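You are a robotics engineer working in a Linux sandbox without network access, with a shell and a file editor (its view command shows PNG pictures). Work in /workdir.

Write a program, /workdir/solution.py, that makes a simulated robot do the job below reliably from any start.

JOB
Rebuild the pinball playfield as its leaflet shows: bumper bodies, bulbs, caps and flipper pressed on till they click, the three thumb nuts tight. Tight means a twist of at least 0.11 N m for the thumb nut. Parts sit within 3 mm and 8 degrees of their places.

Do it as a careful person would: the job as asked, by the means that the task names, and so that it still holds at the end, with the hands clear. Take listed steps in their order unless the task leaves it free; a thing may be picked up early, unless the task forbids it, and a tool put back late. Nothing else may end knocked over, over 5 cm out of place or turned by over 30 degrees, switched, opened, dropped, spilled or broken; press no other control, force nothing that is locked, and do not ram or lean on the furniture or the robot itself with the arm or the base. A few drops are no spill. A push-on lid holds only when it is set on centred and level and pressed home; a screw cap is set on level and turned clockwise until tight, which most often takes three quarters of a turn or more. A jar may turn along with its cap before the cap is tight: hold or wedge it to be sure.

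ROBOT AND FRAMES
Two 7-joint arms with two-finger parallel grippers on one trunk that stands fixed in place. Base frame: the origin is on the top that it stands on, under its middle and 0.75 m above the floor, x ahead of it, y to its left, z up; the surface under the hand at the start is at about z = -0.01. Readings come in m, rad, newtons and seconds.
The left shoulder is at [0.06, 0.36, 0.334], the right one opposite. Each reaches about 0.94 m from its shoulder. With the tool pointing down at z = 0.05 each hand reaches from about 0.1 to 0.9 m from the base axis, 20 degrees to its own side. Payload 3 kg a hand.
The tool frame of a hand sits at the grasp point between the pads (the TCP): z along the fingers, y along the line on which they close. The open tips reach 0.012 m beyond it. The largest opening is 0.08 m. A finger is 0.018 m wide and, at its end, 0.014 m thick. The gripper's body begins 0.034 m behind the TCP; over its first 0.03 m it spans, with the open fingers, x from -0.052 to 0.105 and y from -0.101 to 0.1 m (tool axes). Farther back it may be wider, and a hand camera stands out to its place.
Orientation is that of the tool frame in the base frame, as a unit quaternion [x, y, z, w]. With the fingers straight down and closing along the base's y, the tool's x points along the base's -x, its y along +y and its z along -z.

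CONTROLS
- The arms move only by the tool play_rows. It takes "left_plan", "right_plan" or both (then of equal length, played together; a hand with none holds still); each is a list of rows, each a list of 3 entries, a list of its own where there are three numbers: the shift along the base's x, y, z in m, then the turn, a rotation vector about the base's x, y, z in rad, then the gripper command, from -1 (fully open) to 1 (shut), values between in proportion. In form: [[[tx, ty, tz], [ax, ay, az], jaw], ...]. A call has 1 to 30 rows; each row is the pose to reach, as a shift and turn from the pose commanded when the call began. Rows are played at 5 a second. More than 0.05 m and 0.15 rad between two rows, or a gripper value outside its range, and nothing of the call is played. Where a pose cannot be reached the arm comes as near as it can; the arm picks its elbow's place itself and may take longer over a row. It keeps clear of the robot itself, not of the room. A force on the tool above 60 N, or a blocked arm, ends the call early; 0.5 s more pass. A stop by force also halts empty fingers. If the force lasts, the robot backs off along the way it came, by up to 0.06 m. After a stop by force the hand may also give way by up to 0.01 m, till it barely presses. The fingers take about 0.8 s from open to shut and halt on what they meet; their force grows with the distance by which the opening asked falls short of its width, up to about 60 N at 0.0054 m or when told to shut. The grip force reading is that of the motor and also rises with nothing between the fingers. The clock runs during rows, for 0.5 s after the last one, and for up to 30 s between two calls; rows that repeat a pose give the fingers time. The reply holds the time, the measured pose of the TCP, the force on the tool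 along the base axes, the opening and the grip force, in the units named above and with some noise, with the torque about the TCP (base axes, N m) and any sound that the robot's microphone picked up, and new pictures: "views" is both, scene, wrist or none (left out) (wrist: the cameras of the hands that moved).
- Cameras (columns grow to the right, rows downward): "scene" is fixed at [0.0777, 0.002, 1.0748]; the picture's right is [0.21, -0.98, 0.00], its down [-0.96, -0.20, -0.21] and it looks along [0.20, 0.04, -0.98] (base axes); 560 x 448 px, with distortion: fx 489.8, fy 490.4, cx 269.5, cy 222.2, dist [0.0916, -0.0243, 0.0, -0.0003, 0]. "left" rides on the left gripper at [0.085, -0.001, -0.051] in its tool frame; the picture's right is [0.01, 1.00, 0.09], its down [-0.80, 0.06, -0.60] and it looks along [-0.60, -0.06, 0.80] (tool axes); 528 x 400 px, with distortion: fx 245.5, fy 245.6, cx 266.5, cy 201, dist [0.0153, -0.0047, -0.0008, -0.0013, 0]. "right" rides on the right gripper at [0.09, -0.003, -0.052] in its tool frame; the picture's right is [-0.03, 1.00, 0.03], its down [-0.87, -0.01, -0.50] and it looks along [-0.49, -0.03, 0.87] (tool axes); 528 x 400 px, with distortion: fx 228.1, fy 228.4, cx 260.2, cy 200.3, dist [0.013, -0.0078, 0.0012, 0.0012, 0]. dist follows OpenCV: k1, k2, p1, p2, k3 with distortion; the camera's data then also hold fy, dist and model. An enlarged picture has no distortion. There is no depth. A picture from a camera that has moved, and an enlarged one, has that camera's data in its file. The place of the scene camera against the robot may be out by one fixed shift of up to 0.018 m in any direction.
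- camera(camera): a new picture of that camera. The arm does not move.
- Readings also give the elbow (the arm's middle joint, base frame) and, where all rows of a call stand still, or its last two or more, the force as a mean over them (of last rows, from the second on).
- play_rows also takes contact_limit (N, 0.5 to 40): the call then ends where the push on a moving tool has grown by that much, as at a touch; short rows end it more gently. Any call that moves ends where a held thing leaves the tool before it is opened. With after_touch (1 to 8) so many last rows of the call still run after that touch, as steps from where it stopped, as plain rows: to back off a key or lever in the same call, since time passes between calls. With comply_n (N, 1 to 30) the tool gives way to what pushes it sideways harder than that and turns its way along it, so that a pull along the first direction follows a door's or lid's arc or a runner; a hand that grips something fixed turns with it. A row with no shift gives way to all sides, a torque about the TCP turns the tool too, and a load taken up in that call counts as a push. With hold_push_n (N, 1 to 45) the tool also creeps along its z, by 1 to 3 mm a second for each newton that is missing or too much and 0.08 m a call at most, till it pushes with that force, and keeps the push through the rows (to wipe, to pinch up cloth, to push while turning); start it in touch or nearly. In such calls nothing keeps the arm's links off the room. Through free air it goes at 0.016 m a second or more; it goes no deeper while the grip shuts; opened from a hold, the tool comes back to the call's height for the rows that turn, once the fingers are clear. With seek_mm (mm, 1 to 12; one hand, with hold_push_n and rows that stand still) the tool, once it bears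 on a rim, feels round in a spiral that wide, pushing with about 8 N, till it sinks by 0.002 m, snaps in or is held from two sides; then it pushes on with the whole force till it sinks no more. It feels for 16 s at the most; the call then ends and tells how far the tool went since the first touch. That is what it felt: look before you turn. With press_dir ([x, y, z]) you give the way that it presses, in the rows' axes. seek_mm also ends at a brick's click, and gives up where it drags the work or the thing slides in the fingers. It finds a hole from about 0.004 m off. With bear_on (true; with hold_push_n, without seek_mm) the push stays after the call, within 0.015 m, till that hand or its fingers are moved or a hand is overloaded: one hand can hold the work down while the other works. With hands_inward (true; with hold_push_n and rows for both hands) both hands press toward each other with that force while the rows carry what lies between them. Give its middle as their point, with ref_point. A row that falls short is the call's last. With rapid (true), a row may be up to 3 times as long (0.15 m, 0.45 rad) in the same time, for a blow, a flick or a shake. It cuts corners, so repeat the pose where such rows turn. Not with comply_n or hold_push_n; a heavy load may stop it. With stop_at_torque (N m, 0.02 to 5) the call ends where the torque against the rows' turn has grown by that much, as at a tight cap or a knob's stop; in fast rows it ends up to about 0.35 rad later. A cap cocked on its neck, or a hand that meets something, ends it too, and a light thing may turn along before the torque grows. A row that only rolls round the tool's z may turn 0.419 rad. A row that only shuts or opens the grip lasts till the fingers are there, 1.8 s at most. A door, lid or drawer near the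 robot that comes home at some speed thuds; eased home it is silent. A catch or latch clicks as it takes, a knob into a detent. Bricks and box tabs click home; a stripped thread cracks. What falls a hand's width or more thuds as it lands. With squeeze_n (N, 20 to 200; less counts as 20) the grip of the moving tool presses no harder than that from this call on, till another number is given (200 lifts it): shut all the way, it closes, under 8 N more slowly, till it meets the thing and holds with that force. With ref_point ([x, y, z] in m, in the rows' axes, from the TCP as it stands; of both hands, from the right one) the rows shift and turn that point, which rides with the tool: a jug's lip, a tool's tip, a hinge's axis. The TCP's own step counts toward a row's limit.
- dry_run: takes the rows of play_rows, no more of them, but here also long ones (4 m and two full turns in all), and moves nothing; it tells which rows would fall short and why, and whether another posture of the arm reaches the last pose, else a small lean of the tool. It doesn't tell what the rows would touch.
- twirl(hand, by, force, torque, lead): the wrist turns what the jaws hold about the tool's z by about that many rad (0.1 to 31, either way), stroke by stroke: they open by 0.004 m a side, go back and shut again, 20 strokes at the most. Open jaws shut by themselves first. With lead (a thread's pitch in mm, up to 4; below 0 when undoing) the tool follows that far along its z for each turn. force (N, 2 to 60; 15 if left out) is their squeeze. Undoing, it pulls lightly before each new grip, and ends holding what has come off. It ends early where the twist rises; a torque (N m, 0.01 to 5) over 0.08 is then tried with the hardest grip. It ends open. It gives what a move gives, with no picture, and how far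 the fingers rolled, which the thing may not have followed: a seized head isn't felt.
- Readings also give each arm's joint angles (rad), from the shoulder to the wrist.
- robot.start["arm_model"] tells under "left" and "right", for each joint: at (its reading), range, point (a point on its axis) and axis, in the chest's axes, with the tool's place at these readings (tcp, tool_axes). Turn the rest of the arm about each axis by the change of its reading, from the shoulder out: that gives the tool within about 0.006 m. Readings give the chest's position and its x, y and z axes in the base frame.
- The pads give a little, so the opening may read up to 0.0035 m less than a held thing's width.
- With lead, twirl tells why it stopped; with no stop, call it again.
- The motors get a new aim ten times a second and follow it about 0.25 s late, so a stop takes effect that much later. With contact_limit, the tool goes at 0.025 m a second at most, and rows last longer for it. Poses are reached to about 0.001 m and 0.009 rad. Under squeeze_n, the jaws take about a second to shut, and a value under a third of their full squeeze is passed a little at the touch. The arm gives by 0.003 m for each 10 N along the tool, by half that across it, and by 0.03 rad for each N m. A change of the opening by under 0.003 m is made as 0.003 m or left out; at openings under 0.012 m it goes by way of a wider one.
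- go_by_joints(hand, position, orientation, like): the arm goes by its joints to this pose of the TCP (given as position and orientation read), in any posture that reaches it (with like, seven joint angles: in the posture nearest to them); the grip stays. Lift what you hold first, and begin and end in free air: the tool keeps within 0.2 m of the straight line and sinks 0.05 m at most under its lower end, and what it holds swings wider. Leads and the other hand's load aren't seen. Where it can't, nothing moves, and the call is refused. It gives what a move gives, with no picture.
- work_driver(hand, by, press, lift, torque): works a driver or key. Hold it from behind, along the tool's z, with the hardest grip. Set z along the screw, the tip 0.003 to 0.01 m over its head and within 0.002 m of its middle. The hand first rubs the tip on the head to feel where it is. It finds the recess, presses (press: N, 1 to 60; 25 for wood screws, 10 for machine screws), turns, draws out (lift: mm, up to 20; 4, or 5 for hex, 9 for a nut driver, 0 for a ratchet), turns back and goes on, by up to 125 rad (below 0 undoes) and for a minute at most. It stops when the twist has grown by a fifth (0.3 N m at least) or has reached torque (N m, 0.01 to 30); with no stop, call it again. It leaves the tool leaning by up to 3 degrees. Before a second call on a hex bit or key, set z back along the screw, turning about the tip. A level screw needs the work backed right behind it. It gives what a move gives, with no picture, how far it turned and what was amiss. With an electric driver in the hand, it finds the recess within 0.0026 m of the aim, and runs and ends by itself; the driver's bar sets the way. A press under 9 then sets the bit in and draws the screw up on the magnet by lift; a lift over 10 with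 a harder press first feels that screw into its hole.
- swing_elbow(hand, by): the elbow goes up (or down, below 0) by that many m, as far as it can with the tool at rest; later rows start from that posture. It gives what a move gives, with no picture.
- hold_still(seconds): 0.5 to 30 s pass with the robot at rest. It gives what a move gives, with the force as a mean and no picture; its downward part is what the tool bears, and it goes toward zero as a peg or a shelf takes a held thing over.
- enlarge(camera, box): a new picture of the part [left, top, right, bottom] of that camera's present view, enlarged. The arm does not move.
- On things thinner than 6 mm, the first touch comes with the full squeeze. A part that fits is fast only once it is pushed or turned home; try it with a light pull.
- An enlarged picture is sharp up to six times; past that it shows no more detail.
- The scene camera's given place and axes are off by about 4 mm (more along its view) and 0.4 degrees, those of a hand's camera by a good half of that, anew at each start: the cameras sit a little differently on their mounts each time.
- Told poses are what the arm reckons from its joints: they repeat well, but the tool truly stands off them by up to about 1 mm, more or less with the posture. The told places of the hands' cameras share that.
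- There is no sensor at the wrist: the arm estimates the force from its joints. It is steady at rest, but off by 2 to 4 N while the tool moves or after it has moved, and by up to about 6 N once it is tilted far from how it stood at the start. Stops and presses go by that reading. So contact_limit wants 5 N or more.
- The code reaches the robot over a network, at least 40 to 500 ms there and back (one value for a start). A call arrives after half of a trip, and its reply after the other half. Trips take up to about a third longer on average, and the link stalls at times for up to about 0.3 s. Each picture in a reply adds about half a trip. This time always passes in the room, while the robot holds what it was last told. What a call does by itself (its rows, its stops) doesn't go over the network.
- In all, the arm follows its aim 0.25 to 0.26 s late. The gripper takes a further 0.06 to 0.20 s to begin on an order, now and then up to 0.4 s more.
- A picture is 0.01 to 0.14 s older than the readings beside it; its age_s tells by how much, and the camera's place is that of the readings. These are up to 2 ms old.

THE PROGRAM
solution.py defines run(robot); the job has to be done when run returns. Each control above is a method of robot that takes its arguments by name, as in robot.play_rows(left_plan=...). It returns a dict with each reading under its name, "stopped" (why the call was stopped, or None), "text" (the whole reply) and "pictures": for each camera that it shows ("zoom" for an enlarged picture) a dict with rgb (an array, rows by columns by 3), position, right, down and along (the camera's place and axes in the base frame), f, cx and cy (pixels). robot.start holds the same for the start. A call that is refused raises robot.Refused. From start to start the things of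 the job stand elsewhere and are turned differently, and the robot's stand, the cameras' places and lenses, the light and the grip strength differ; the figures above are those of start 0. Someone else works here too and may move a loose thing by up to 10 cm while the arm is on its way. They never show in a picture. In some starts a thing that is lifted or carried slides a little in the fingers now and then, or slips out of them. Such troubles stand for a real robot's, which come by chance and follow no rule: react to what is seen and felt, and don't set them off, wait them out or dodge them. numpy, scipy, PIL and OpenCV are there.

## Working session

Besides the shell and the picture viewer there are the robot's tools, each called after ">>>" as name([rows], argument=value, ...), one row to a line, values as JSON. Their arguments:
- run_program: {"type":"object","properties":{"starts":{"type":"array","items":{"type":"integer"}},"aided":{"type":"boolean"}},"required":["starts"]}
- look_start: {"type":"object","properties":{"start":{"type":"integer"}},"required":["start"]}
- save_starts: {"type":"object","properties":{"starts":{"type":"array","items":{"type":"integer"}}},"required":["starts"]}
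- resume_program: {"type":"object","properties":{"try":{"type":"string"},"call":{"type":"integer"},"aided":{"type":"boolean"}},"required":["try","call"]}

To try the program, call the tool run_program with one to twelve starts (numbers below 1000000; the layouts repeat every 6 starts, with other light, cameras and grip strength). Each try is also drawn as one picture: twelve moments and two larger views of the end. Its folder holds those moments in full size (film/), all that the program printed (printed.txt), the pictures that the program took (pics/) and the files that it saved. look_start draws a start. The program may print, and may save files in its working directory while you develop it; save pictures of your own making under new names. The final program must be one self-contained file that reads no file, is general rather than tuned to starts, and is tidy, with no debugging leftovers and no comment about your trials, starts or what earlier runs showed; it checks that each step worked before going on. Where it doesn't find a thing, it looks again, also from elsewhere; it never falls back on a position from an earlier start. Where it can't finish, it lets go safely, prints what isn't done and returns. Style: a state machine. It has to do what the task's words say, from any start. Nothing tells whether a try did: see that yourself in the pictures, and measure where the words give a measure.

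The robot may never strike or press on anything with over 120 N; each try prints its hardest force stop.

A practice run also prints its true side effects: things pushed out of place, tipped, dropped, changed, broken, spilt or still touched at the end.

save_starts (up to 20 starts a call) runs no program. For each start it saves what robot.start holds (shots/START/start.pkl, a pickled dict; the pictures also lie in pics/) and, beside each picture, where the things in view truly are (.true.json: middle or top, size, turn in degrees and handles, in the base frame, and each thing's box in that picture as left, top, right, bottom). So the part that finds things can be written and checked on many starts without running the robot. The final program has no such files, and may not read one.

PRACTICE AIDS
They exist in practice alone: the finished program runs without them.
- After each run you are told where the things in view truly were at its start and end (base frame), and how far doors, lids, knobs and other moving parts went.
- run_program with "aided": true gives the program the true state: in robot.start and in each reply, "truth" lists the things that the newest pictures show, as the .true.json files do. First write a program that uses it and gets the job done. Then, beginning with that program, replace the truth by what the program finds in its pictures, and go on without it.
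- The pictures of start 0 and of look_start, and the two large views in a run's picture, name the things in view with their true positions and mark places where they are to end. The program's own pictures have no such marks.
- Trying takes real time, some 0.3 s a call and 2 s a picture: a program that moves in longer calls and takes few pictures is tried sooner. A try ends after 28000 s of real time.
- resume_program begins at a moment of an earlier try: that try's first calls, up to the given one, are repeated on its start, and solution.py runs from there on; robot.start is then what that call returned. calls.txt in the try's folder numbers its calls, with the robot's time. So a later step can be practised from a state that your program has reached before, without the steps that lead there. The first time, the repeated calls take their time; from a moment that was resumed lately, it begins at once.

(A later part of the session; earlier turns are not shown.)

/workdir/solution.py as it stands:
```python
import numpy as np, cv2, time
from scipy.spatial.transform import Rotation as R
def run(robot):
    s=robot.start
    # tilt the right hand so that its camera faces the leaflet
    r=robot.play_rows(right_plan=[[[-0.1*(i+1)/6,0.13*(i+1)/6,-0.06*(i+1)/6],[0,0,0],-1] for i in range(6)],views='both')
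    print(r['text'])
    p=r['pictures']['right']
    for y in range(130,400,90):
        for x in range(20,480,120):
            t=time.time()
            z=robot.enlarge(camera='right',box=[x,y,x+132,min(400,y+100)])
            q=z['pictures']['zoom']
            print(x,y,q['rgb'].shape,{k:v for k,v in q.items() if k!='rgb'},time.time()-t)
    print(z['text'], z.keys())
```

>>> run_program(starts=[0])

```text
start 0: the program ran to its end; ended at 8 s after 13 calls; force stops 0; side effects: none; picture: runs/003_start0/film.png
truly, at the start (base frame, m): bumper skirt middle [0.358, 0.244, -0.003], turned -80.0 degrees; bumper ring middle [0.52, -0.174, 0.023], turned -93.0 degrees; bumper skirt middle [0.3, 0.359, -0.003], turned -139.0 degrees; bumper ring middle [0.515, -0.26, 0.023], turned -93.0 degrees; green post middle [0.169, 0.181, 0.003], turned 95.0 degrees; green post middle [0.249, 0.134, 0.003], turned 88.0 degrees; green post middle [0.207, 0.061, 0.003], turned 57.0 degrees; slingshot shield middle [0.365, -0.18, 0.002], turned -93.0 degrees; purple target middle [0.444, -0.256, 0.017], turned -93.0 degrees; red bumper body middle [0.451, 0.198, 0.009], turned 68.0 degrees; white bulb middle [0.45, -0.146, 0.012], turned 87.0 degrees; red bumper cap middle [0.539, 0.195, 0.001], turned 77.0 degrees; blue bumper body middle [0.442, 0.298, 0.009], turned 66.0 degrees; white bulb middle [0.447, -0.189, 0.012], turned 87.0 degrees; blue bumper cap middle [0.632, 0.329, 0.001], turned 63.0 degrees; thumb nut middle [0.17, -0.008, -0.003], turned 115.0 degrees
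truly, at the end (base frame, m): bumper skirt middle [0.358, 0.244, -0.003], turned -80.0 degrees; bumper ring middle [0.52, -0.174, 0.023], turned -93.0 degrees; bumper skirt middle [0.3, 0.359, -0.003], turned -139.0 degrees; bumper ring middle [0.515, -0.26, 0.023], turned -93.0 degrees; green post middle [0.169, 0.181, 0.003], turned 95.0 degrees; green post middle [0.249, 0.134, 0.003], turned 88.0 degrees; green post middle [0.207, 0.061, 0.003], turned 57.0 degrees; slingshot shield middle [0.365, -0.18, 0.002], turned -93.0 degrees; purple target middle [0.444, -0.256, 0.017], turned -93.0 degrees; red bumper body middle [0.451, 0.198, 0.009], turned 68.0 degrees; white bulb middle [0.45, -0.146, 0.012], turned 87.0 degrees; red bumper cap middle [0.539, 0.195, 0.001], turned 77.0 degrees; blue bumper body middle [0.442, 0.298, 0.009], turned 66.0 degrees; white bulb middle [0.447, -0.189, 0.012], turned 87.0 degrees; blue bumper cap middle [0.632, 0.329, 0.001], turned 63.0 degrees; thumb nut middle [0.17, -0.008, -0.003], turned 115.0 degrees
: array([ 0.868 , -0.0105,  0.4965]), 'along': array([ 0.4958, -0.0349, -0.8677]), 'f': 913.9, 'cx': -475.6, 'cy': 281.0, 'age_s': 0.054} 0.43203186988830566
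20 220 (399, 528, 3) {'position': array([0.3612, 0.0743, 0.3554]), 'right': array([ 0.0264,  0.9994, -0.025 ]), 'down': array([ 0.868 , -0.0105,  0.4965]), 'along': array([ 0.4959, -0.0349, -0.8677]), 'f': 910.6, 'cx': 958.4, 'cy': -76.6, 'age_s': 0.046} 0.4435563087463379
140 220 (399, 528, 3) {'position': array([0.3612, 0.0743, 0.3554]), 'right': array([ 0.0264,  0.9994, -0.025 ]), 'down': array([ 0.868 , -0.0105,  0.4965]), 'along': array([ 0.4959, -0.0349, -0.8677]), 'f': 913.5, 'cx': 480.7, 'cy': -77.9, 'age_s': 0.047} 0.4477980136871338
260 220 (399, 528, 3) {'position': array([0.3612, 0.0743, 0.3554]), 'right': array([ 0.0264,  0.9994, -0.025 ]), 'down': array([ 0.868 , -0.0105,  0.4966]), 'along': array([ 0.4959, -0.0349, -0.8677]), 'f': 915.5, 'cx': 1.5, 'cy': -78.4, 'age_s': 0.052} 0.43280458450317383
380 220 (399, 528, 3) {'position': array([0.3612, 0.0743, 0.3554]), 'right': array([ 0.0264,  0.9994, -0.025 ]), 'down': array([ 0.868 , -0.0105,  0.4966]), 'along': array([ 0.4959, -0.0349, -0.8677]), 'f': 916.3, 'cx': -476.5, 'cy': -77.1, 'age_s': 0.034} 0.49218034744262695
20 310 (399, 528, 3) {'position': array([0.3612, 0.0743, 0.3554]), 'right': array([ 0.0264,  0.9994, -0.025 ]), 'down': array([ 0.868 , -0.0105,  0.4965]), 'along': array([ 0.4959, -0.0349, -0.8677]), 'f': 899.9, 'cx': 953.0, 'cy': -409.1, 'age_s': 0.055} 0.45752811431884766
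140 310 (399, 528, 3) {'position': array([0.3612, 0.0743, 0.3554]), 'right': array([ 0.0264,  0.9994, -0.025 ]), 'down': array([ 0.868 , -0.0105,  0.4966]), 'along': array([ 0.4959, -0.0349, -0.8677]), 'f': 915.8, 'cx': 480.9, 'cy': -416.5, 'age_s': 0.037} 0.4556727409362793
260 310 (399, 528, 3) {'position': array([0.3612, 0.0743, 0.3554]), 'right': array([ 0.0264,  0.9994, -0.025 ]), 'down': array([ 0.868 , -0.0105,  0.4965]), 'along': array([ 0.4959, -0.0349, -0.8677]), 'f': 918.7, 'cx': 1.6, 'cy': -417.4, 'age_s': 0.035} 0.47763776779174805
380 310 (399, 528, 3) {'position': array([0.3612, 0.0743, 0.3554]), 'right': array([ 0.0264,  0.9994, -0.0251]), 'down': array([ 0.868 , -0.0105,  0.4965]), 'along': array([ 0.4959, -0.0349, -0.8677]), 'f': 907.2, 'cx': -471.3, 'cy': -411.4, 'age_s': 0.046} 0.6297214031219482
3.98 times; it has an f, cx and cy of its own dict_keys(['stopped', 'text', '3.98 times; it has an f, cx and cy of its own', 'pictures'])
```

```bash
cd /workdir && ls -R runs/003_start0 | head -70; cat runs/003_start0/calls.txt; head -30 runs/003_start0/printed.txt; cat runs/003_start0/pics/002_zoom.json
```

```text
runs/003_start0:
calls.txt
film
film.png
pics
printed.txt
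solution.py

runs/003_start0/film:
00_0s.png
01_0s.png
02_2s.png
03_2s.png
04_2s.png
05_2s.png
06_7s.png
07_7s.png
08_7s.png
09_7s.png
10_8s.png
11_8s.png

runs/003_start0/pics:
000_left.json
000_left.png
000_right.json
000_right.png
000_scene.json
000_scene.png
001_right.json
001_right.png
001_scene.json
001_scene.png
002_zoom.json
002_zoom.png
003_zoom.json
003_zoom.png
004_zoom.json
004_zoom.png
005_zoom.json
005_zoom.png
006_zoom.json
006_zoom.png
007_zoom.json
007_zoom.png
008_zoom.json
008_zoom.png
009_zoom.json
009_zoom.png
010_zoom.json
010_zoom.png
011_zoom.json
011_zoom.png
012_zoom.json
012_zoom.png
014_zoom.json
014_zoom.png
1 1.9 s play_rows
2 2.5 s enlarge
3 3.0 s enlarge
4 3.4 s enlarge
5 3.9 s enlarge
6 4.3 s enlarge
7 4.8 s enlarge
8 5.3 s enlarge
9 5.8 s enlarge
10 6.3 s enlarge
11 6.8 s enlarge
12 7.2 s enlarge
13 7.7 s enlarge
t: 1.9
left_position: [0.4831, 0.3464, 0.267]
left_orientation: [0.0, 1.0, 0.0, 0.0]
left_force: [0.0, 0.0, 0.0]
left_moment: [0.0, 0.01, 0.0]
left_grip_width: 0.0799
left_grasp_force: 0.1
left_joint angles: [0.012, -0.286, 0.019, 2.564, 0.009, 0.866, 0.026]
left_elbow: [0.05, 0.3581, 0.6599]
right_position: [0.4516, 0.0766, 0.3034]
right_orientation: [0.0, 1.0, -0.001, 0.001]
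right_force: [1.7, -0.1, -1.8]
right_moment: [-0.03, 0.24, -0.07]
right_grip_width: 0.0799
right_grasp_force: 0.2
right_joint angles: [0.625, 0.145, 0.225, 1.965, -0.04, 1.037, 0.867]
right_elbow: [0.151, -0.2721, 0.6348]
right joints allow a turn about the tool's z of: [1.222, -4.538]
chest position: [-0.0001, -0.0, 0.334]
chest axes: [[1.0, 0.0, 0.0], [0.0, 1.0, 0.0], [0.0, 0.0, 1.0]]
20 130 (399, 528, 3) {'position': array([0.3612, 0.0743, 0.3554]), 'right': array([ 0.0265,  0.9994, -0.0249]), 'down': array([ 0.8679, -0.0107,  0.4967]), 'along': array([ 0.496 , -0.0348, -0.8676]), 'f': 910.2, 'cx': 958.8, 'cy': 281.2, 'age_s': 0.043} 0.5435011386871338
140 130 (399, 528, 3) {'position': array([0.3612, 0.0743, 0.3554]), 'right': array([ 0.0264,  0.9994, -0.025 ]), 'down': array([ 0.868 , -0.0105,  0.4965]), 'along': array([ 0.4959, -0.0349, -0.8677]), 'f': 911.7, 'cx': 480.3, 'cy': 280.6, 'age_s': 0.034} 0.45274949073791504
260 130 (399, 528, 3) {'position': array([0.3612, 0.0743, 0.3554]), 'right': array([ 0.0264,  0.9994, -0.025 ]), 'down': array([ 0.868 , -0.0105,  0.4965]), 'along': array([ 0.4959, -0.0349, -0.8677]), 'f': 912.4, 'cx': 2.2, 'cy': 280.6, 'age_s': 0.039} 0.447096586227417
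380 130 (399, 528, 3) {'position': array([0.3612, 0.0743, 0.3554]), 'right': array([ 0.0264,  0.9994, -0.0251]), 'down': array([ 0.868 , -0.0105,  0.4965]), 'along': array([ 0.4958, -0.0349, -0.8677]), 'f': 913.9, 'cx': -475.6, 'cy': 281.0, 'age_s': 0.054} 0.43203186988830566
20 220 (399, 528, 3) {'position': array([0.3612, 0.0743, 0.3554]), 'right': array([ 0.0264,  0.9994, -0.025 ]), 'down': array([ 0.868 , -0.0105,  0.4965]), 'along': array([ 0.4959, -0.0349, -0.8677]), 'f': 910.6, 'cx': 958.4, 'cy': -76.6, 'age_s': 0.046} 0.4435563087463379
140 220 (399, 528, 3) {'position': array([0.3612, 0.0743, 0.3554]), 'right': array([ 0.0264,  0.9994, -0.025 ]), 'down': array([ 0.868 , -0.0105,  0.4965]), 'along': array([ 0.4959, -0.0349, -0.8677]), 'f': 913.5, 'cx': 480.7, 'cy': -77.9, 'age_s': 0.047} 0.4477980136871338
260 220 (399, 528, 3) {'position': array([0.3612, 0.0743, 0.3554]), 'right': array([ 0.0264,  0.9994, -0.025 ]), 'down': array([ 0.868 , -0.0105,  0.4966]), 'along': array([ 0.4959, -0.0349, -0.8677]), 'f': 915.5, 'cx': 1.5, 'cy': -78.4, 'age_s': 0.052} 0.43280458450317383
380 220 (399, 528, 3) {'position': array([0.3612, 0.0743, 0.3554]), 'right': array([ 0.0264,  0.9994, -0.025 ]), 'down': array([ 0.868 , -0.0105,  0.4966]), 'along': array([ 0.4959, -0.0349, -0.8677]), 'f': 916.3, 'cx': -476.5, 'cy': -77.1, 'age_s': 0.034} 0.49218034744262695
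20 310 (399, 528, 3) {'position': array([0.3612, 0.0743, 0.3554]), 'right': array([ 0.0264,  0.9994, -0.025 ]), 'down': array([ 0.868 , -0.0105,  0.4965]), 'along': array([ 0.4959, -0.0349, -0.8677]), 'f': 899.9, 'cx': 953.0, 'cy': -409.1, 'age_s': 0.055} 0.45752811431884766
140 310 (399, 528, 3) {'position': array([0.3612, 0.0743, 0.3554]), 'right': array([ 0.0264,  0.9994, -0.025 ]), 'down': array([ 0.868 , -0.0105,  0.4966]), 'along': array([ 0.4959, -0.0349, -0.8677]), 'f': 915.8, 'cx': 480.9, 'cy': -416.5, 'age_s': 0.037} 0.4556727409362793
{"position": [0.3612, 0.0743, 0.3554], "right": [0.0265, 0.9994, -0.0249], "down": [0.8679, -0.0107, 0.4967], "along": [0.496, -0.0348, -0.8676], "f": 910.2, "cx": 958.8, "cy": 281.2, "age_s": 0.043}
```

View /workdir/runs/003_start0/film.png

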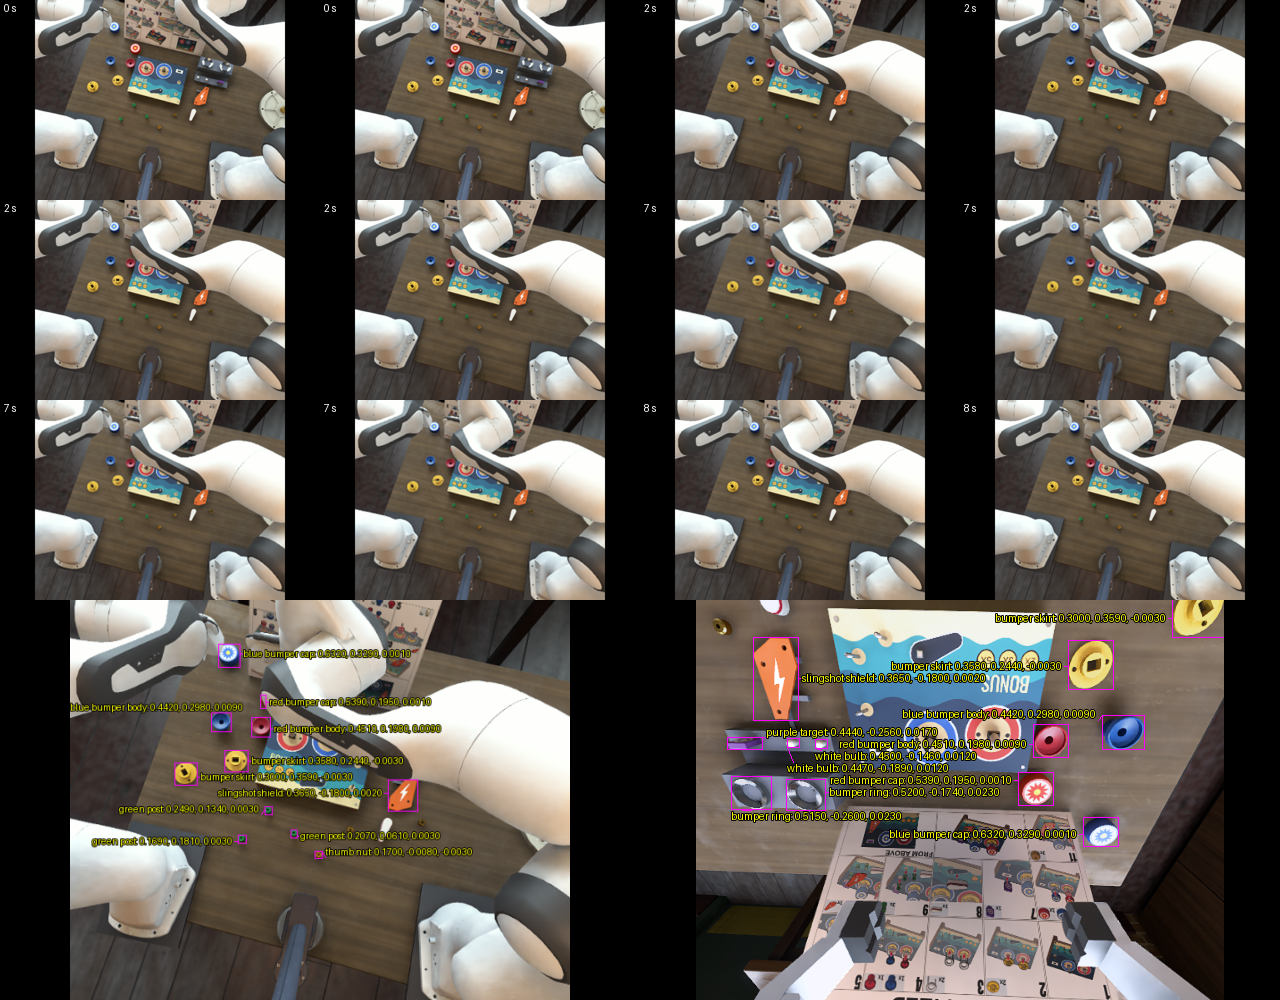

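```bash
cd /workdir && mkdir -p tools && cat > tools/u.py <<'EOF'
import json,glob,numpy as np,cv2,os
def load(path):
    j=json.load(open(path[:-4]+'.json'))
    j={k:(np.array(v) if isinstance(v,list) else v) for k,v in j.items()}
    j['rgb']=cv2.imread(path)[...,::-1].copy()
    return j
def mosaic(ps,f=None):
    f=f or ps[0]['f']
    ext=[((0-p['cx'])/p['f'],(0-p['cy'])/p['f'],(p['rgb'].shape[1]-p['cx'])/p['f'],(p['rgb'].shape[0]-p['cy'])/p['f']) for p in ps]
    e=np.array(ext); x0,y0=e[:,:2].min(0); x1,y1=e[:,2:].max(0)
    W,H=int((x1-x0)*f),int((y1-y0)*f)
    out=np.zeros((H,W,3),np.uint8)
    for p in ps:
        s=f/p['f']
        M=np.array([[s,0,-p['cx']*s-x0*f],[0,s,-p['cy']*s-y0*f]])
        w=cv2.warpAffine(p['rgb'],M,(W,H),flags=cv2.INTER_CUBIC); m=cv2.warpAffine(np.ones(p['rgb'].shape[:2],np.float32),M,(W,H))>0.99
        out[m]=w[m]
    q=dict(ps[0]); q.update(rgb=out,f=f,cx=-x0*f,cy=-y0*f)
    return q
def save(n,im): cv2.imwrite(n,np.ascontiguousarray(im[...,::-1]) if im.ndim==3 else im)
def tile(ims,cols,labels=None):
    h=max(i.shape[0] for i in ims); w=max(i.shape[1] for i in ims)
    rows=(len(ims)+cols-1)//cols
    out=np.zeros((rows*h,cols*w,3),np.uint8)
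    for k,i in enumerate(ims):
        if i.ndim==2: i=np.dstack([i]*3)
        out[k//cols*h:k//cols*h+i.shape[0],k%cols*w:k%cols*w+i.shape[1]]=i
        if labels: cv2.putText(out,str(labels[k]),(k%cols*w+3,k//cols*h+14),0,0.5,(0,255,0),1)
    return out
EOF
python3 -c "
import sys; sys.path.insert(0,'tools')
from u import *
ps=[load(p) for p in sorted(glob.glob('runs/003_start0/pics/*zoom.png'))]
m=mosaic(ps)['rgb'][::-1,::-1]
print(m.shape)
save('/tmp/a.png',cv2.resize(m[:800,250:1650],None,fx=1.3,fy=1.3,interpolation=cv2.INTER_CUBIC))
"
```

```text
(1098, 1966, 3)
```

View /tmp/a.png

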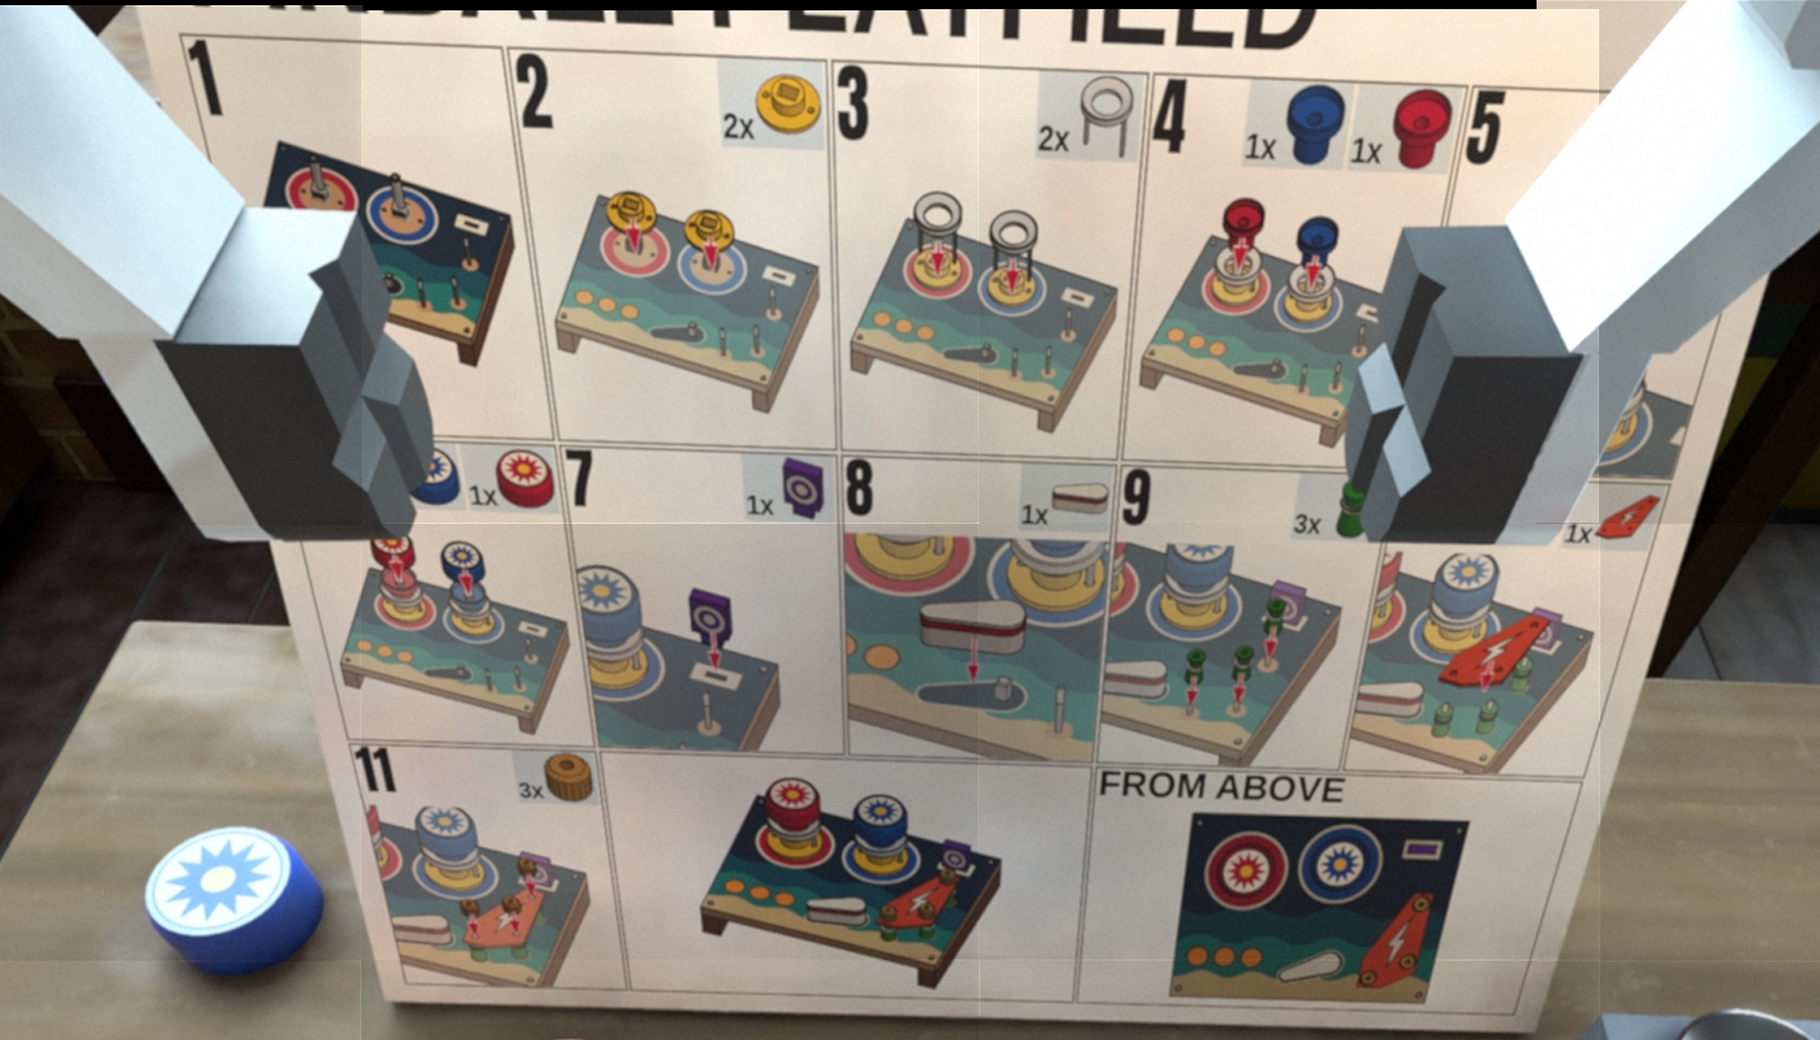

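```bash
cd /workdir && python3 -c "
import json,pickle,glob
for i in (1,7,3,5):
    T={}
    for c in ['scene','left','right']:
        for t in json.load(open(f'shots/{i}/pics/000_{c}.true.json'))['things']:
            T[(t['name'],tuple(t['centre']))]=t
    print('==',i)
    for k,t in sorted(T.items()): 
        if i!=7 or 'shield' in k[0]: print('  ',*[b for a,b in t.items() if a!='box'])
"
cat > tools/base.py <<'EOF'
import numpy as np, cv2, time, pickle
from scipy.spatial.transform import Rotation as R
DOWN=R.from_quat([0,1,0,0])
def ori(yaw,tilt=0,roll=0): return R.from_euler('z',yaw,degrees=True)*DOWN*R.from_euler('y',tilt,degrees=True)*R.from_euler('x',roll,degrees=True)
class B:
    def __init__(s,robot):
        s.r=robot; s.last=dict(robot.start); s.jaw={'left':-1,'right':-1}; s.log=[]
        s.mount={}; s.intr={}
        for h in ('left','right'):
            p=robot.start['pictures'].get(h) or robot.camera(camera=h)['pictures'][h]
            P,Q=s.pose(h)
            s.mount[h]=(Q.inv().apply(p['position']-P),Q.inv().as_matrix()@np.array([p['right'],p['down'],p['along']]).T)
            s.intr[h]=p
    def pose(s,h): return np.array(s.last[h+'_position']),R.from_quat(s.last[h+'_orientation'])
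    def call(s,name,**k):
        r=getattr(s.r,name)(**k)
        if 'left_position' in r: s.last=r
        return r
    def go(s,h,p,q=None,jaw=None,step=0.045,hold=1,**k):
        P,Q=s.pose(h); q=Q if q is None else q
        d=np.array(p)-P; w=(q*Q.inv()).as_rotvec()
        if jaw is not None: s.jaw[h]=jaw
        n=int(max(1,np.ceil(np.linalg.norm(d)/step),np.ceil(np.linalg.norm(w)/0.14)))
        if n+hold>30:
            s.go(h,P+d/2,R.from_rotvec(w/2)*Q,step=step,hold=0); return s.go(h,p,q,step=step,hold=hold,**k)
        rows=[[list(d*(i+1)/n),list(w*(i+1)/n),s.jaw[h]] for i in range(n)]
        rows+=rows[-1:]*hold
        r=s.call('play_rows',**{h+'_plan':rows},**k)
        P,Q=s.pose(h)
        print('go',h,np.round(p,4),'err',np.round((P-p)*1000,1),np.round((Q*q.inv()).as_rotvec(),3),r['stopped'],r[h+'_force'])
        return r
    def cam(s,h):
        P,Q=s.pose(h); return P+Q.apply(s.mount[h][0]),Q.as_matrix()@s.mount[h][1]
    def aim(s,h,X,q,dist,off=-18):
        d=R.from_euler('x',-off,degrees=True).apply([0,0,1])
        c=np.array(X)-dist*(q.as_matrix()@s.mount[h][1]@d)
        return c-q.apply(s.mount[h][0])
    def zoom(s,h,X,half,tag=''):
        c,M=s.cam(h); v=M.T@(np.array(X)-c); k=s.intr[h]
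        H,W=k['rgb'].shape[:2]
        u=k['cx']+k['f']*v[0]/v[2]; w=k['cy']+k['f']*v[1]/v[2]
        hh=np.clip(k['f']*half/v[2],H/12,H/2); hw=hh*W/H
        u=np.clip(u,hw,W-hw); w=np.clip(w,hh,H-hh)
        z=s.r.enlarge(camera=h,box=[int(round(x)) for x in (u-hw,w-hh,u+hw,w+hh)])['pictures']['zoom']
        s.log.append(dict(z,tag=tag,hand=h,P=s.last[h+'_position'],Q=s.last[h+'_orientation'],J=s.last[h+'_joint angles']))
        return z
    def snap(s,h,tag=''):
        z=s.r.camera(camera=h)['pictures'][h]
        s.log.append(dict(z,tag=tag,hand=h,P=s.last.get(h+'_position'),Q=s.last.get(h+'_orientation'),J=s.last.get(h+'_joint angles')))
        return z
    def dump(s): pickle.dump(s.log,open('log.pkl','wb'))
EOF
cat tools/base.py > solution.py; cat >> solution.py <<'EOF'
def run(robot):
    b=B(robot)
    C=np.array([0.39,0.045,0.03])
    h='right'
    for yaw,tilt in [(0,0),(-50,0),(90,0),(170,0),(0,-35),(90,-35)]:
        q=ori(yaw,tilt)
        b.go(h,b.aim(h,C,q,0.27),q,hold=2)
        b.snap(h,f'board_{yaw}_{tilt}_full')
        for dx in (-0.045,0.045):
            for dy in (-0.085,0,0.085):
                b.zoom(h,C+[dx,dy,0.01],0.055,f'board_{yaw}_{tilt}')
    for name,X,half in [('ring',[0.52,-0.174,0.04],0.04),('bulb',[0.448,-0.168,0.015],0.03),('target',[0.444,-0.256,0.017],0.03),('shield',[0.365,-0.18,0.002],0.06),('flipper',[0.265,-0.16,0],0.045),('nut',[0.245,-0.07,-0.003],0.03)]:
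        for yaw,tilt in [(0,0),(0,-30),(90,-30)]:
            q=ori(yaw,tilt)
            b.go(h,b.aim(h,X,q,0.2 if tilt==0 else 0.24),q,hold=1)
            b.zoom(h,X,half,f'{name}_{yaw}_{tilt}')
    b.go(h,[0.35,-0.3,0.25],ori(0))
    h='left'
    for name,X,half in [('skirt',[0.358, 0.244, -0.003],0.035),('body',[0.442, 0.298, 0.009],0.035),('cap',[0.539, 0.195, 0.001],0.035),('post',[0.249, 0.134, 0.003],0.025)]:
        for yaw,tilt in [(0,0),(0,-30),(-90,-30)]:
            q=ori(yaw,tilt)
            b.go(h,b.aim(h,X,q,0.2 if tilt==0 else 0.24),q,hold=1)
            b.zoom(h,X,half,f'{name}_{yaw}_{tilt}')
    b.dump()
EOF
```

```text
== 1
   blue bumper body [0.434, 0.335, 0.012] [0.044, 0.044, 0.036] 74.0 0 [-0.006, 0.03]
   blue bumper cap [0.587, 0.342, 0.004] [0.052, 0.052, 0.021] 87.0 0 [-0.006, 0.015]
   bumper ring [0.483, -0.261, 0.025] [0.052, 0.052, 0.056] -93.0 0 [-0.003, 0.053]
   bumper ring [0.488, -0.178, 0.025] [0.052, 0.052, 0.056] -93.0 0 [-0.003, 0.053]
   bumper skirt [0.305, 0.343, 0.0] [0.054, 0.054, 0.013] -111.0 0 [-0.006, 0.007]
   bumper skirt [0.349, 0.254, 0.0] [0.054, 0.054, 0.013] -78.0 0 [-0.006, 0.007]
   green post [0.145, 0.066, 0.006] [0.015, 0.015, 0.024] 121.0 0 [-0.006, 0.018]
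   green post [0.207, 0.205, 0.006] [0.015, 0.015, 0.024] 93.0 0 [-0.006, 0.018]
   green post [0.232, 0.308, 0.006] [0.015, 0.015, 0.024] 70.0 0 [-0.006, 0.018]
   purple target [0.414, -0.257, 0.02] [0.026, 0.009, 0.041] -93.0 0 [0.0, 0.04]
   red bumper body [0.427, 0.22, 0.012] [0.044, 0.044, 0.036] 106.0 0 [-0.006, 0.03]
   red bumper cap [0.517, 0.236, 0.004] [0.052, 0.052, 0.021] 82.0 0 [-0.006, 0.015]
   slingshot shield [0.313, -0.135, 0.002] [0.053, 0.099, 0.004] -102.0 10 [-0.006, 0.009]
   thumb nut [0.246, -0.013, 0.0] [0.017, 0.017, 0.012] 123.0 0 [-0.006, 0.006]
   white bulb [0.417, -0.192, 0.015] [0.011, 0.011, 0.023] 87.0 0 [0.003, 0.026]
   white bulb [0.42, -0.15, 0.015] [0.011, 0.011, 0.023] 87.0 0 [0.003, 0.026]
== 7
   slingshot shield [0.313, -0.135, 0.002] [0.053, 0.099, 0.004] -102.0 10 [-0.006, 0.009]
== 3
   blue bumper body [0.498, 0.27, 0.011] [0.046, 0.046, 0.038] 84.0 0 [-0.008, 0.03]
   blue bumper cap [0.602, 0.299, 0.003] [0.055, 0.055, 0.023] 105.0 0 [-0.008, 0.015]
   bumper ring [0.483, -0.315, 0.025] [0.055, 0.055, 0.059] -100.0 0 [-0.004, 0.055]
   bumper ring [0.498, -0.227, 0.025] [0.055, 0.055, 0.059] -100.0 0 [-0.004, 0.055]
   bumper skirt [0.333, 0.341, -0.001] [0.057, 0.057, 0.014] -123.0 0 [-0.008, 0.006]
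   bumper skirt [0.384, 0.201, -0.001] [0.057, 0.057, 0.014] -78.0 0 [-0.008, 0.006]
   green post [0.233, 0.077, 0.005] [0.016, 0.016, 0.025] 89.0 0 [-0.008, 0.018]
   green post [0.237, 0.167, 0.005] [0.016, 0.016, 0.025] 103.0 0 [-0.008, 0.018]
   green post [0.273, 0.134, 0.005] [0.016, 0.016, 0.025] 56.0 0 [-0.008, 0.018]
   purple target [0.41, -0.302, 0.02] [0.027, 0.01, 0.043] -100.0 0 [-0.001, 0.041]
   red bumper body [0.484, 0.203, 0.011] [0.046, 0.046, 0.038] 90.0 0 [-0.008, 0.03]
   red bumper cap [0.563, 0.157, 0.003] [0.055, 0.055, 0.023] 78.0 0 [-0.008, 0.015]
   slingshot shield [0.339, -0.216, 0.004] [0.056, 0.104, 0.004] -100.0 0 [0.002, 0.006]
   thumb nut [0.188, 0.005, -0.001] [0.018, 0.018, 0.013] 90.0 0 [-0.008, 0.005]
   white bulb [0.422, -0.235, 0.014] [0.012, 0.011, 0.025] 80.0 0 [0.002, 0.026]
   white bulb [0.429, -0.191, 0.014] [0.012, 0.011, 0.025] 80.0 0 [0.002, 0.026]
== 5
   blue bumper body [0.448, 0.316, 0.011] [0.051, 0.051, 0.042] 78.0 0 [-0.01, 0.032]
   blue bumper cap [0.535, 0.319, 0.003] [0.06, 0.06, 0.025] 89.0 0 [-0.01, 0.015]
   bumper ring [0.509, -0.299, 0.027] [0.06, 0.06, 0.064] -94.0 0 [-0.005, 0.059]
   bumper ring [0.516, -0.202, 0.027] [0.06, 0.06, 0.064] -94.0 0 [-0.005, 0.059]
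   bumper skirt [0.254, 0.333, -0.002] [0.062, 0.062, 0.015] -112.0 0 [-0.01, 0.005]
   bumper skirt [0.339, 0.216, -0.002] [0.062, 0.062, 0.015] -80.0 0 [-0.01, 0.005]
   green post [0.176, 0.153, 0.004] [0.017, 0.017, 0.028] 63.0 0 [-0.01, 0.018]
   green post [0.202, 0.254, 0.004] [0.017, 0.017, 0.028] 98.0 0 [-0.01, 0.018]
   green post [0.231, 0.184, 0.004] [0.017, 0.017, 0.028] 71.0 0 [-0.01, 0.018]
   purple target [0.428, -0.293, 0.021] [0.03, 0.011, 0.047] -94.0 0 [-0.003, 0.044]
   red bumper body [0.444, 0.23, 0.011] [0.051, 0.051, 0.042] 75.0 0 [-0.01, 0.032]
   red bumper cap [0.525, 0.203, 0.003] [0.06, 0.06, 0.025] 94.0 0 [-0.01, 0.015]
   slingshot shield [0.302, -0.201, 0.002] [0.061, 0.114, 0.004] -89.0 10 [-0.01, 0.014]
   thumb nut [0.262, -0.079, -0.003] [0.019, 0.019, 0.014] 59.0 0 [-0.01, 0.004]
   white bulb [0.434, -0.218, 0.014] [0.013, 0.013, 0.027] 86.0 0 [0.001, 0.028]
   white bulb [0.437, -0.17, 0.014] [0.013, 0.013, 0.027] 86.0 0 [0.001, 0.028]
```

>>> run_program(starts=[0], aided=true)

```text
start 0: the program ran to its end; ended at 135 s after 109 calls; force stops 0; side effects: none; picture: runs/004_start0/film.png
truly, at the start (base frame, m): bumper skirt middle [0.358, 0.244, -0.003], turned -80.0 degrees; bumper ring middle [0.52, -0.174, 0.023], turned -93.0 degrees; bumper skirt middle [0.3, 0.359, -0.003], turned -139.0 degrees; bumper ring middle [0.515, -0.26, 0.023], turned -93.0 degrees; green post middle [0.169, 0.181, 0.003], turned 95.0 degrees; green post middle [0.249, 0.134, 0.003], turned 88.0 degrees; green post middle [0.207, 0.061, 0.003], turned 57.0 degrees; slingshot shield middle [0.365, -0.18, 0.002], turned -93.0 degrees; purple target middle [0.444, -0.256, 0.017], turned -93.0 degrees;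 red bumper body middle [0.451, 0.198, 0.009], turned 68.0 degrees; white bulb middle [0.45, -0.146, 0.012], turned 87.0 degrees; red bumper cap middle [0.539, 0.195, 0.001], turned 77.0 degrees; blue bumper body middle [0.442, 0.298, 0.009], turned 66.0 degrees; white bulb middle [0.447, -0.189, 0.012], turned 87.0 degrees; blue bumper cap middle [0.632, 0.329, 0.001], turned 63.0 degrees; thumb nut middle [0.17, -0.008, -0.003], turned 115.0 degrees
truly, at the end (base frame, m): bumper ring middle [0.52, -0.174, 0.023], turned -93.0 degrees; bumper ring middle [0.515, -0.26, 0.023], turned -93.0 degrees; green post middle [0.249, 0.134, 0.003], turned 88.0 degrees; green post middle [0.207, 0.061, 0.003], turned 57.0 degrees; slingshot shield middle [0.365, -0.18, 0.002], turned -93.0 degrees; purple target middle [0.444, -0.256, 0.017], turned -93.0 degrees; red bumper body middle [0.451, 0.198, 0.009], turned 68.0 degrees; white bulb middle [0.45, -0.146, 0.012], turned 87.0 degrees; red bumper cap middle [0.539, 0.195, 0.001], turned 77.0 degrees; blue bumper body middle [0.442, 0.298, 0.009], turned 66.0 degrees; white bulb middle [0.447, -0.189, 0.012], turned 87.0 degrees; blue bumper cap middle [0.632, 0.329, 0.001], turned 63.0 degrees; thumb nut middle [0.17, -0.008, -0.003], turned 115.0 degrees; thumb nut middle [0.244, -0.072, -0.003], turned 121.0 degrees; thumb nut middle [0.299, -0.238, -0.003], turned 112.0 degrees; white flipper middle [0.262, -0.151, 0.001], turned -31.0 degrees
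3 -0.004] None [1.8, 1.0, -1.5]
go right [ 0.4935 -0.2479  0.1608] err [-0.2  0.8 -0.5] [ 0.004  0.004 -0.002] None [0.5, -0.7, -2.0]
go right [ 0.3883 -0.2466  0.1961] err [ 0.3 -0.4  0.7] [-0.002 -0.     0.001] None [0.8, 1.2, -2.1]
go right [ 0.4346 -0.3117  0.1961] err [ 0.5 -0.1  0.3] [ 0.003 -0.005 -0.003] None [1.2, 1.3, -2.7]
go right [ 0.4145 -0.1719  0.1458] err [-0.8 -0.  -0.2] [ 0.002  0.    -0.004] None [3.2, -0.8, -0.5]
go right [ 0.3093 -0.1706  0.1811] err [24.3 -0.5 -7.7] [ 0.006  0.121 -0.   ] None [1.1, 1.6, -2.3]
go right [ 0.3556 -0.2357  0.1811] err [-11.7  41.4  -6.1] [-0.06   0.056 -0.971] None [0.5, 2.2, -1.9]
go right [ 0.3145 -0.1519  0.1438] err [-0.2  0.2 -0. ] [-0.004  0.004 -0.002] None [1.3, 0.6, -1.8]
go right [ 0.2093 -0.1506  0.1791] err [ 76.7  -0.7 -26. ] [ 0.005  0.379 -0.003] None [0.8, 1.2, -1.6]
go right [ 0.2556 -0.2157  0.1791] err [ 30.8  62.4 -24.2] [-0.289  0.289 -1.491] None [1.1, -0.3, -2.0]
go right [ 0.2945 -0.0619  0.1408] err [ -2.  -24.3   3.3] [ 0.008 -0.04   0.016] None [2.1, -0.7, -0.7]
go right [ 0.1893 -0.0606  0.1761] err [ 85.  -21.8 -26. ] [-0.001  0.396  0.012] None [1.3, 0.8, -2.5]
go right [ 0.2356 -0.1257  0.1761] err [ 38.3  43.6 -26.1] [-0.308  0.312 -1.504] None [1.2, 0.1, -2.4]
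go right [ 0.35 -0.3   0.25] err [ -9.   23.2 -10.7] [-0.002 -0.022  0.004] None [1.2, 1.1, -2.9]
go left [0.3777 0.2612 0.1332] err [-0.4 -0.4 -0.3] [0. 0. 0.] None [1.3, 0.2, 1.8]
go left [0.2768 0.2643 0.1509] err [ 62.1  -2.  -10.6] [-0.002  0.317  0.001] None [2.1, -0.5, 0.7]
go left [0.3783 0.3252 0.1509] err [-36.  -59.5 -10.4] [0.239 0.24  1.474] None [1.1, -1.0, 0.3]
go left [0.4617 0.3152 0.1452] err [ 0.4 -1.4  0.1] [0.002 0.002 0.002] None [0.3, 0.5, 0.7]
go left [0.3608 0.3183 0.1629] err [-0.8  1.  -0.4] [-0.002  0.004 -0.001] None [-1.0, 0.9, 0.6]
go left [0.4623 0.3792 0.1629] err [0.8 0.1 0.2] [ 0.001 -0.004  0.001] None [0.4, 0.0, 0.7]
go left [0.5587 0.2122 0.1372] err [-0.7  0.2  0.1] [-0.004 -0.004  0.   ] None [-0.3, 0.6, 2.9]
go left [0.4578 0.2153 0.1549] err [ 0.1 -0.7 -0.3] [ 0.003 -0.     0.003] None [1.5, 0.0, 0.6]
go left [0.5593 0.2762 0.1549] err [-0.3  0.3  0. ] [ 0.001  0.003 -0.004] None [0.7, 0.2, 0.1]
go left [0.2687 0.1512 0.1392] err [0.2 0.1 0.1] [0.002 0.    0.   ] None [1.0, 0.9, 1.6]
go left [0.1678 0.1543 0.1569] err [ 88.1  -3.1 -15.2] [0.002 0.45  0.001] None [-0.1, 0.9, 2.3]
go left [0.2693 0.2152 0.1569] err [-13.5 -63.9 -15.3] [0.356 0.353 1.542] None [0.0, 0.8, 2.2]
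```

```bash
cd /workdir && ls runs/004_start0; head -16 runs/004_start0/printed.txt; python3 -c "
import sys,pickle; sys.path.insert(0,'tools')
from u import *
L=pickle.load(open('runs/004_start0/log.pkl','rb'))
tags=[]
for p in L:
    if p['tag'] not in tags: tags.append(p['tag'])
print(tags)
for t in tags:
    if t.startswith('board') and not t.endswith('full'):
        m=mosaic([p for p in L if p['tag']==t],1400); print(t,m['rgb'].shape); save(f'/tmp/{t}.png',m['rgb'])
ps=[p for p in L if not p['tag'].startswith('board')]
for k in range(0,len(ps),9):
    save(f'/tmp/parts{k//9}.png',tile([p['rgb'][::-1,::-1] for p in ps[k:k+9]],3,[p['tag'] for p in ps[k:k+9]]))
"
```

```text
calls.txt
film
film.png
log.pkl
pics
printed.txt
solution.py
go right [0.4252 0.0553 0.2423] err [ 0.1 -0.3 -0.1] [0. 0. 0.] None [2.4, -0.2, -2.1]
go right [0.4205 0.0246 0.2423] err [-0.   0.5 -0.1] [ 0.001  0.002 -0.001] None [2.8, 1.0, -0.9]
go right [0.3797 0.0802 0.2423] err [-0.1  0.2  0.3] [ 0.003 -0.     0.   ] None [1.8, -0.5, -2.4]
go right [0.3535 0.041  0.2423] err [ 0.2 -0.2 -0.2] [ 0.004 -0.004 -0.004] None [1.4, 1.4, -1.7]
go right [0.2971 0.0553 0.2242] err [-0.7 -0.4  0. ] [-0.002 -0.005  0.006] None [0.9, 0.7, -2.4]
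go right [ 0.3797 -0.0479  0.2242] err [-0.  -0.3  0. ] [-0.     0.004  0.003] None [1.9, 2.3, -4.5]
go right [ 0.5695 -0.1659  0.1838] err [ 0.4  0.7 -0. ] [-0.006  0.002 -0.002] None [1.2, 1.1, -1.3]
go right [ 0.4643 -0.1646  0.2191] err [ 0.3 -0.7  0.7] [0.005 0.002 0.005] None [1.5, 2.1, -2.4]
go right [ 0.5106 -0.2297  0.2191] err [-0.2  0.5 -0.7] [ 0.006  0.001 -0.004] None [1.5, 2.4, -2.6]
go right [ 0.4975 -0.1599  0.1588] err [ 0.1 -0.2 -0.3] [-0.008  0.004  0.006] None [1.6, -0.5, -1.8]
go right [ 0.3923 -0.1586  0.1941] err [-0.3 -0.6  0.6] [ 0.01  -0.     0.003] None [1.1, 1.2, -2.6]
go right [ 0.4386 -0.2237  0.1941] err [ 0.2  0.1 -0.3] [ 0.001 -0.003 -0.004] None [1.8, 1.0, -1.5]
go right [ 0.4935 -0.2479  0.1608] err [-0.2  0.8 -0.5] [ 0.004  0.004 -0.002] None [0.5, -0.7, -2.0]
go right [ 0.3883 -0.2466  0.1961] err [ 0.3 -0.4  0.7] [-0.002 -0.     0.001] None [0.8, 1.2, -2.1]
go right [ 0.4346 -0.3117  0.1961] err [ 0.5 -0.1  0.3] [ 0.003 -0.005 -0.003] None [1.2, 1.3, -2.7]
go right [ 0.4145 -0.1719  0.1458] err [-0.8 -0.  -0.2] [ 0.002  0.    -0.004] None [3.2, -0.8, -0.5]
['board_0_0_full', 'board_0_0', 'board_-50_0_full', 'board_-50_0', 'board_90_0_full', 'board_90_0', 'board_170_0_full', 'board_170_0', 'board_0_-35_full', 'board_0_-35', 'board_90_-35_full', 'board_90_-35', 'ring_0_0', 'ring_0_-30', 'ring_90_-30', 'bulb_0_0', 'bulb_0_-30', 'bulb_90_-30', 'target_0_0', 'target_0_-30', 'target_90_-30', 'shield_0_0', 'shield_0_-30', 'shield_90_-30', 'flipper_0_0', 'flipper_0_-30', 'flipper_90_-30', 'nut_0_0', 'nut_0_-30', 'nut_90_-30', 'skirt_0_0', 'skirt_0_-30', 'skirt_-90_-30', 'body_0_0', 'body_0_-30', 'body_-90_-30', 'cap_0_0', 'cap_0_-30', 'cap_-90_-30', 'post_0_0', 'post_0_-30', 'post_-90_-30']
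board_0_0 (1167, 1947, 3)
board_-50_0 (1504, 1815, 3)
board_90_0 (1464, 1598, 3)
board_170_0 (1340, 1916, 3)
board_0_-35 (996, 2080, 3)
board_90_-35 (1306, 1870, 3)
```

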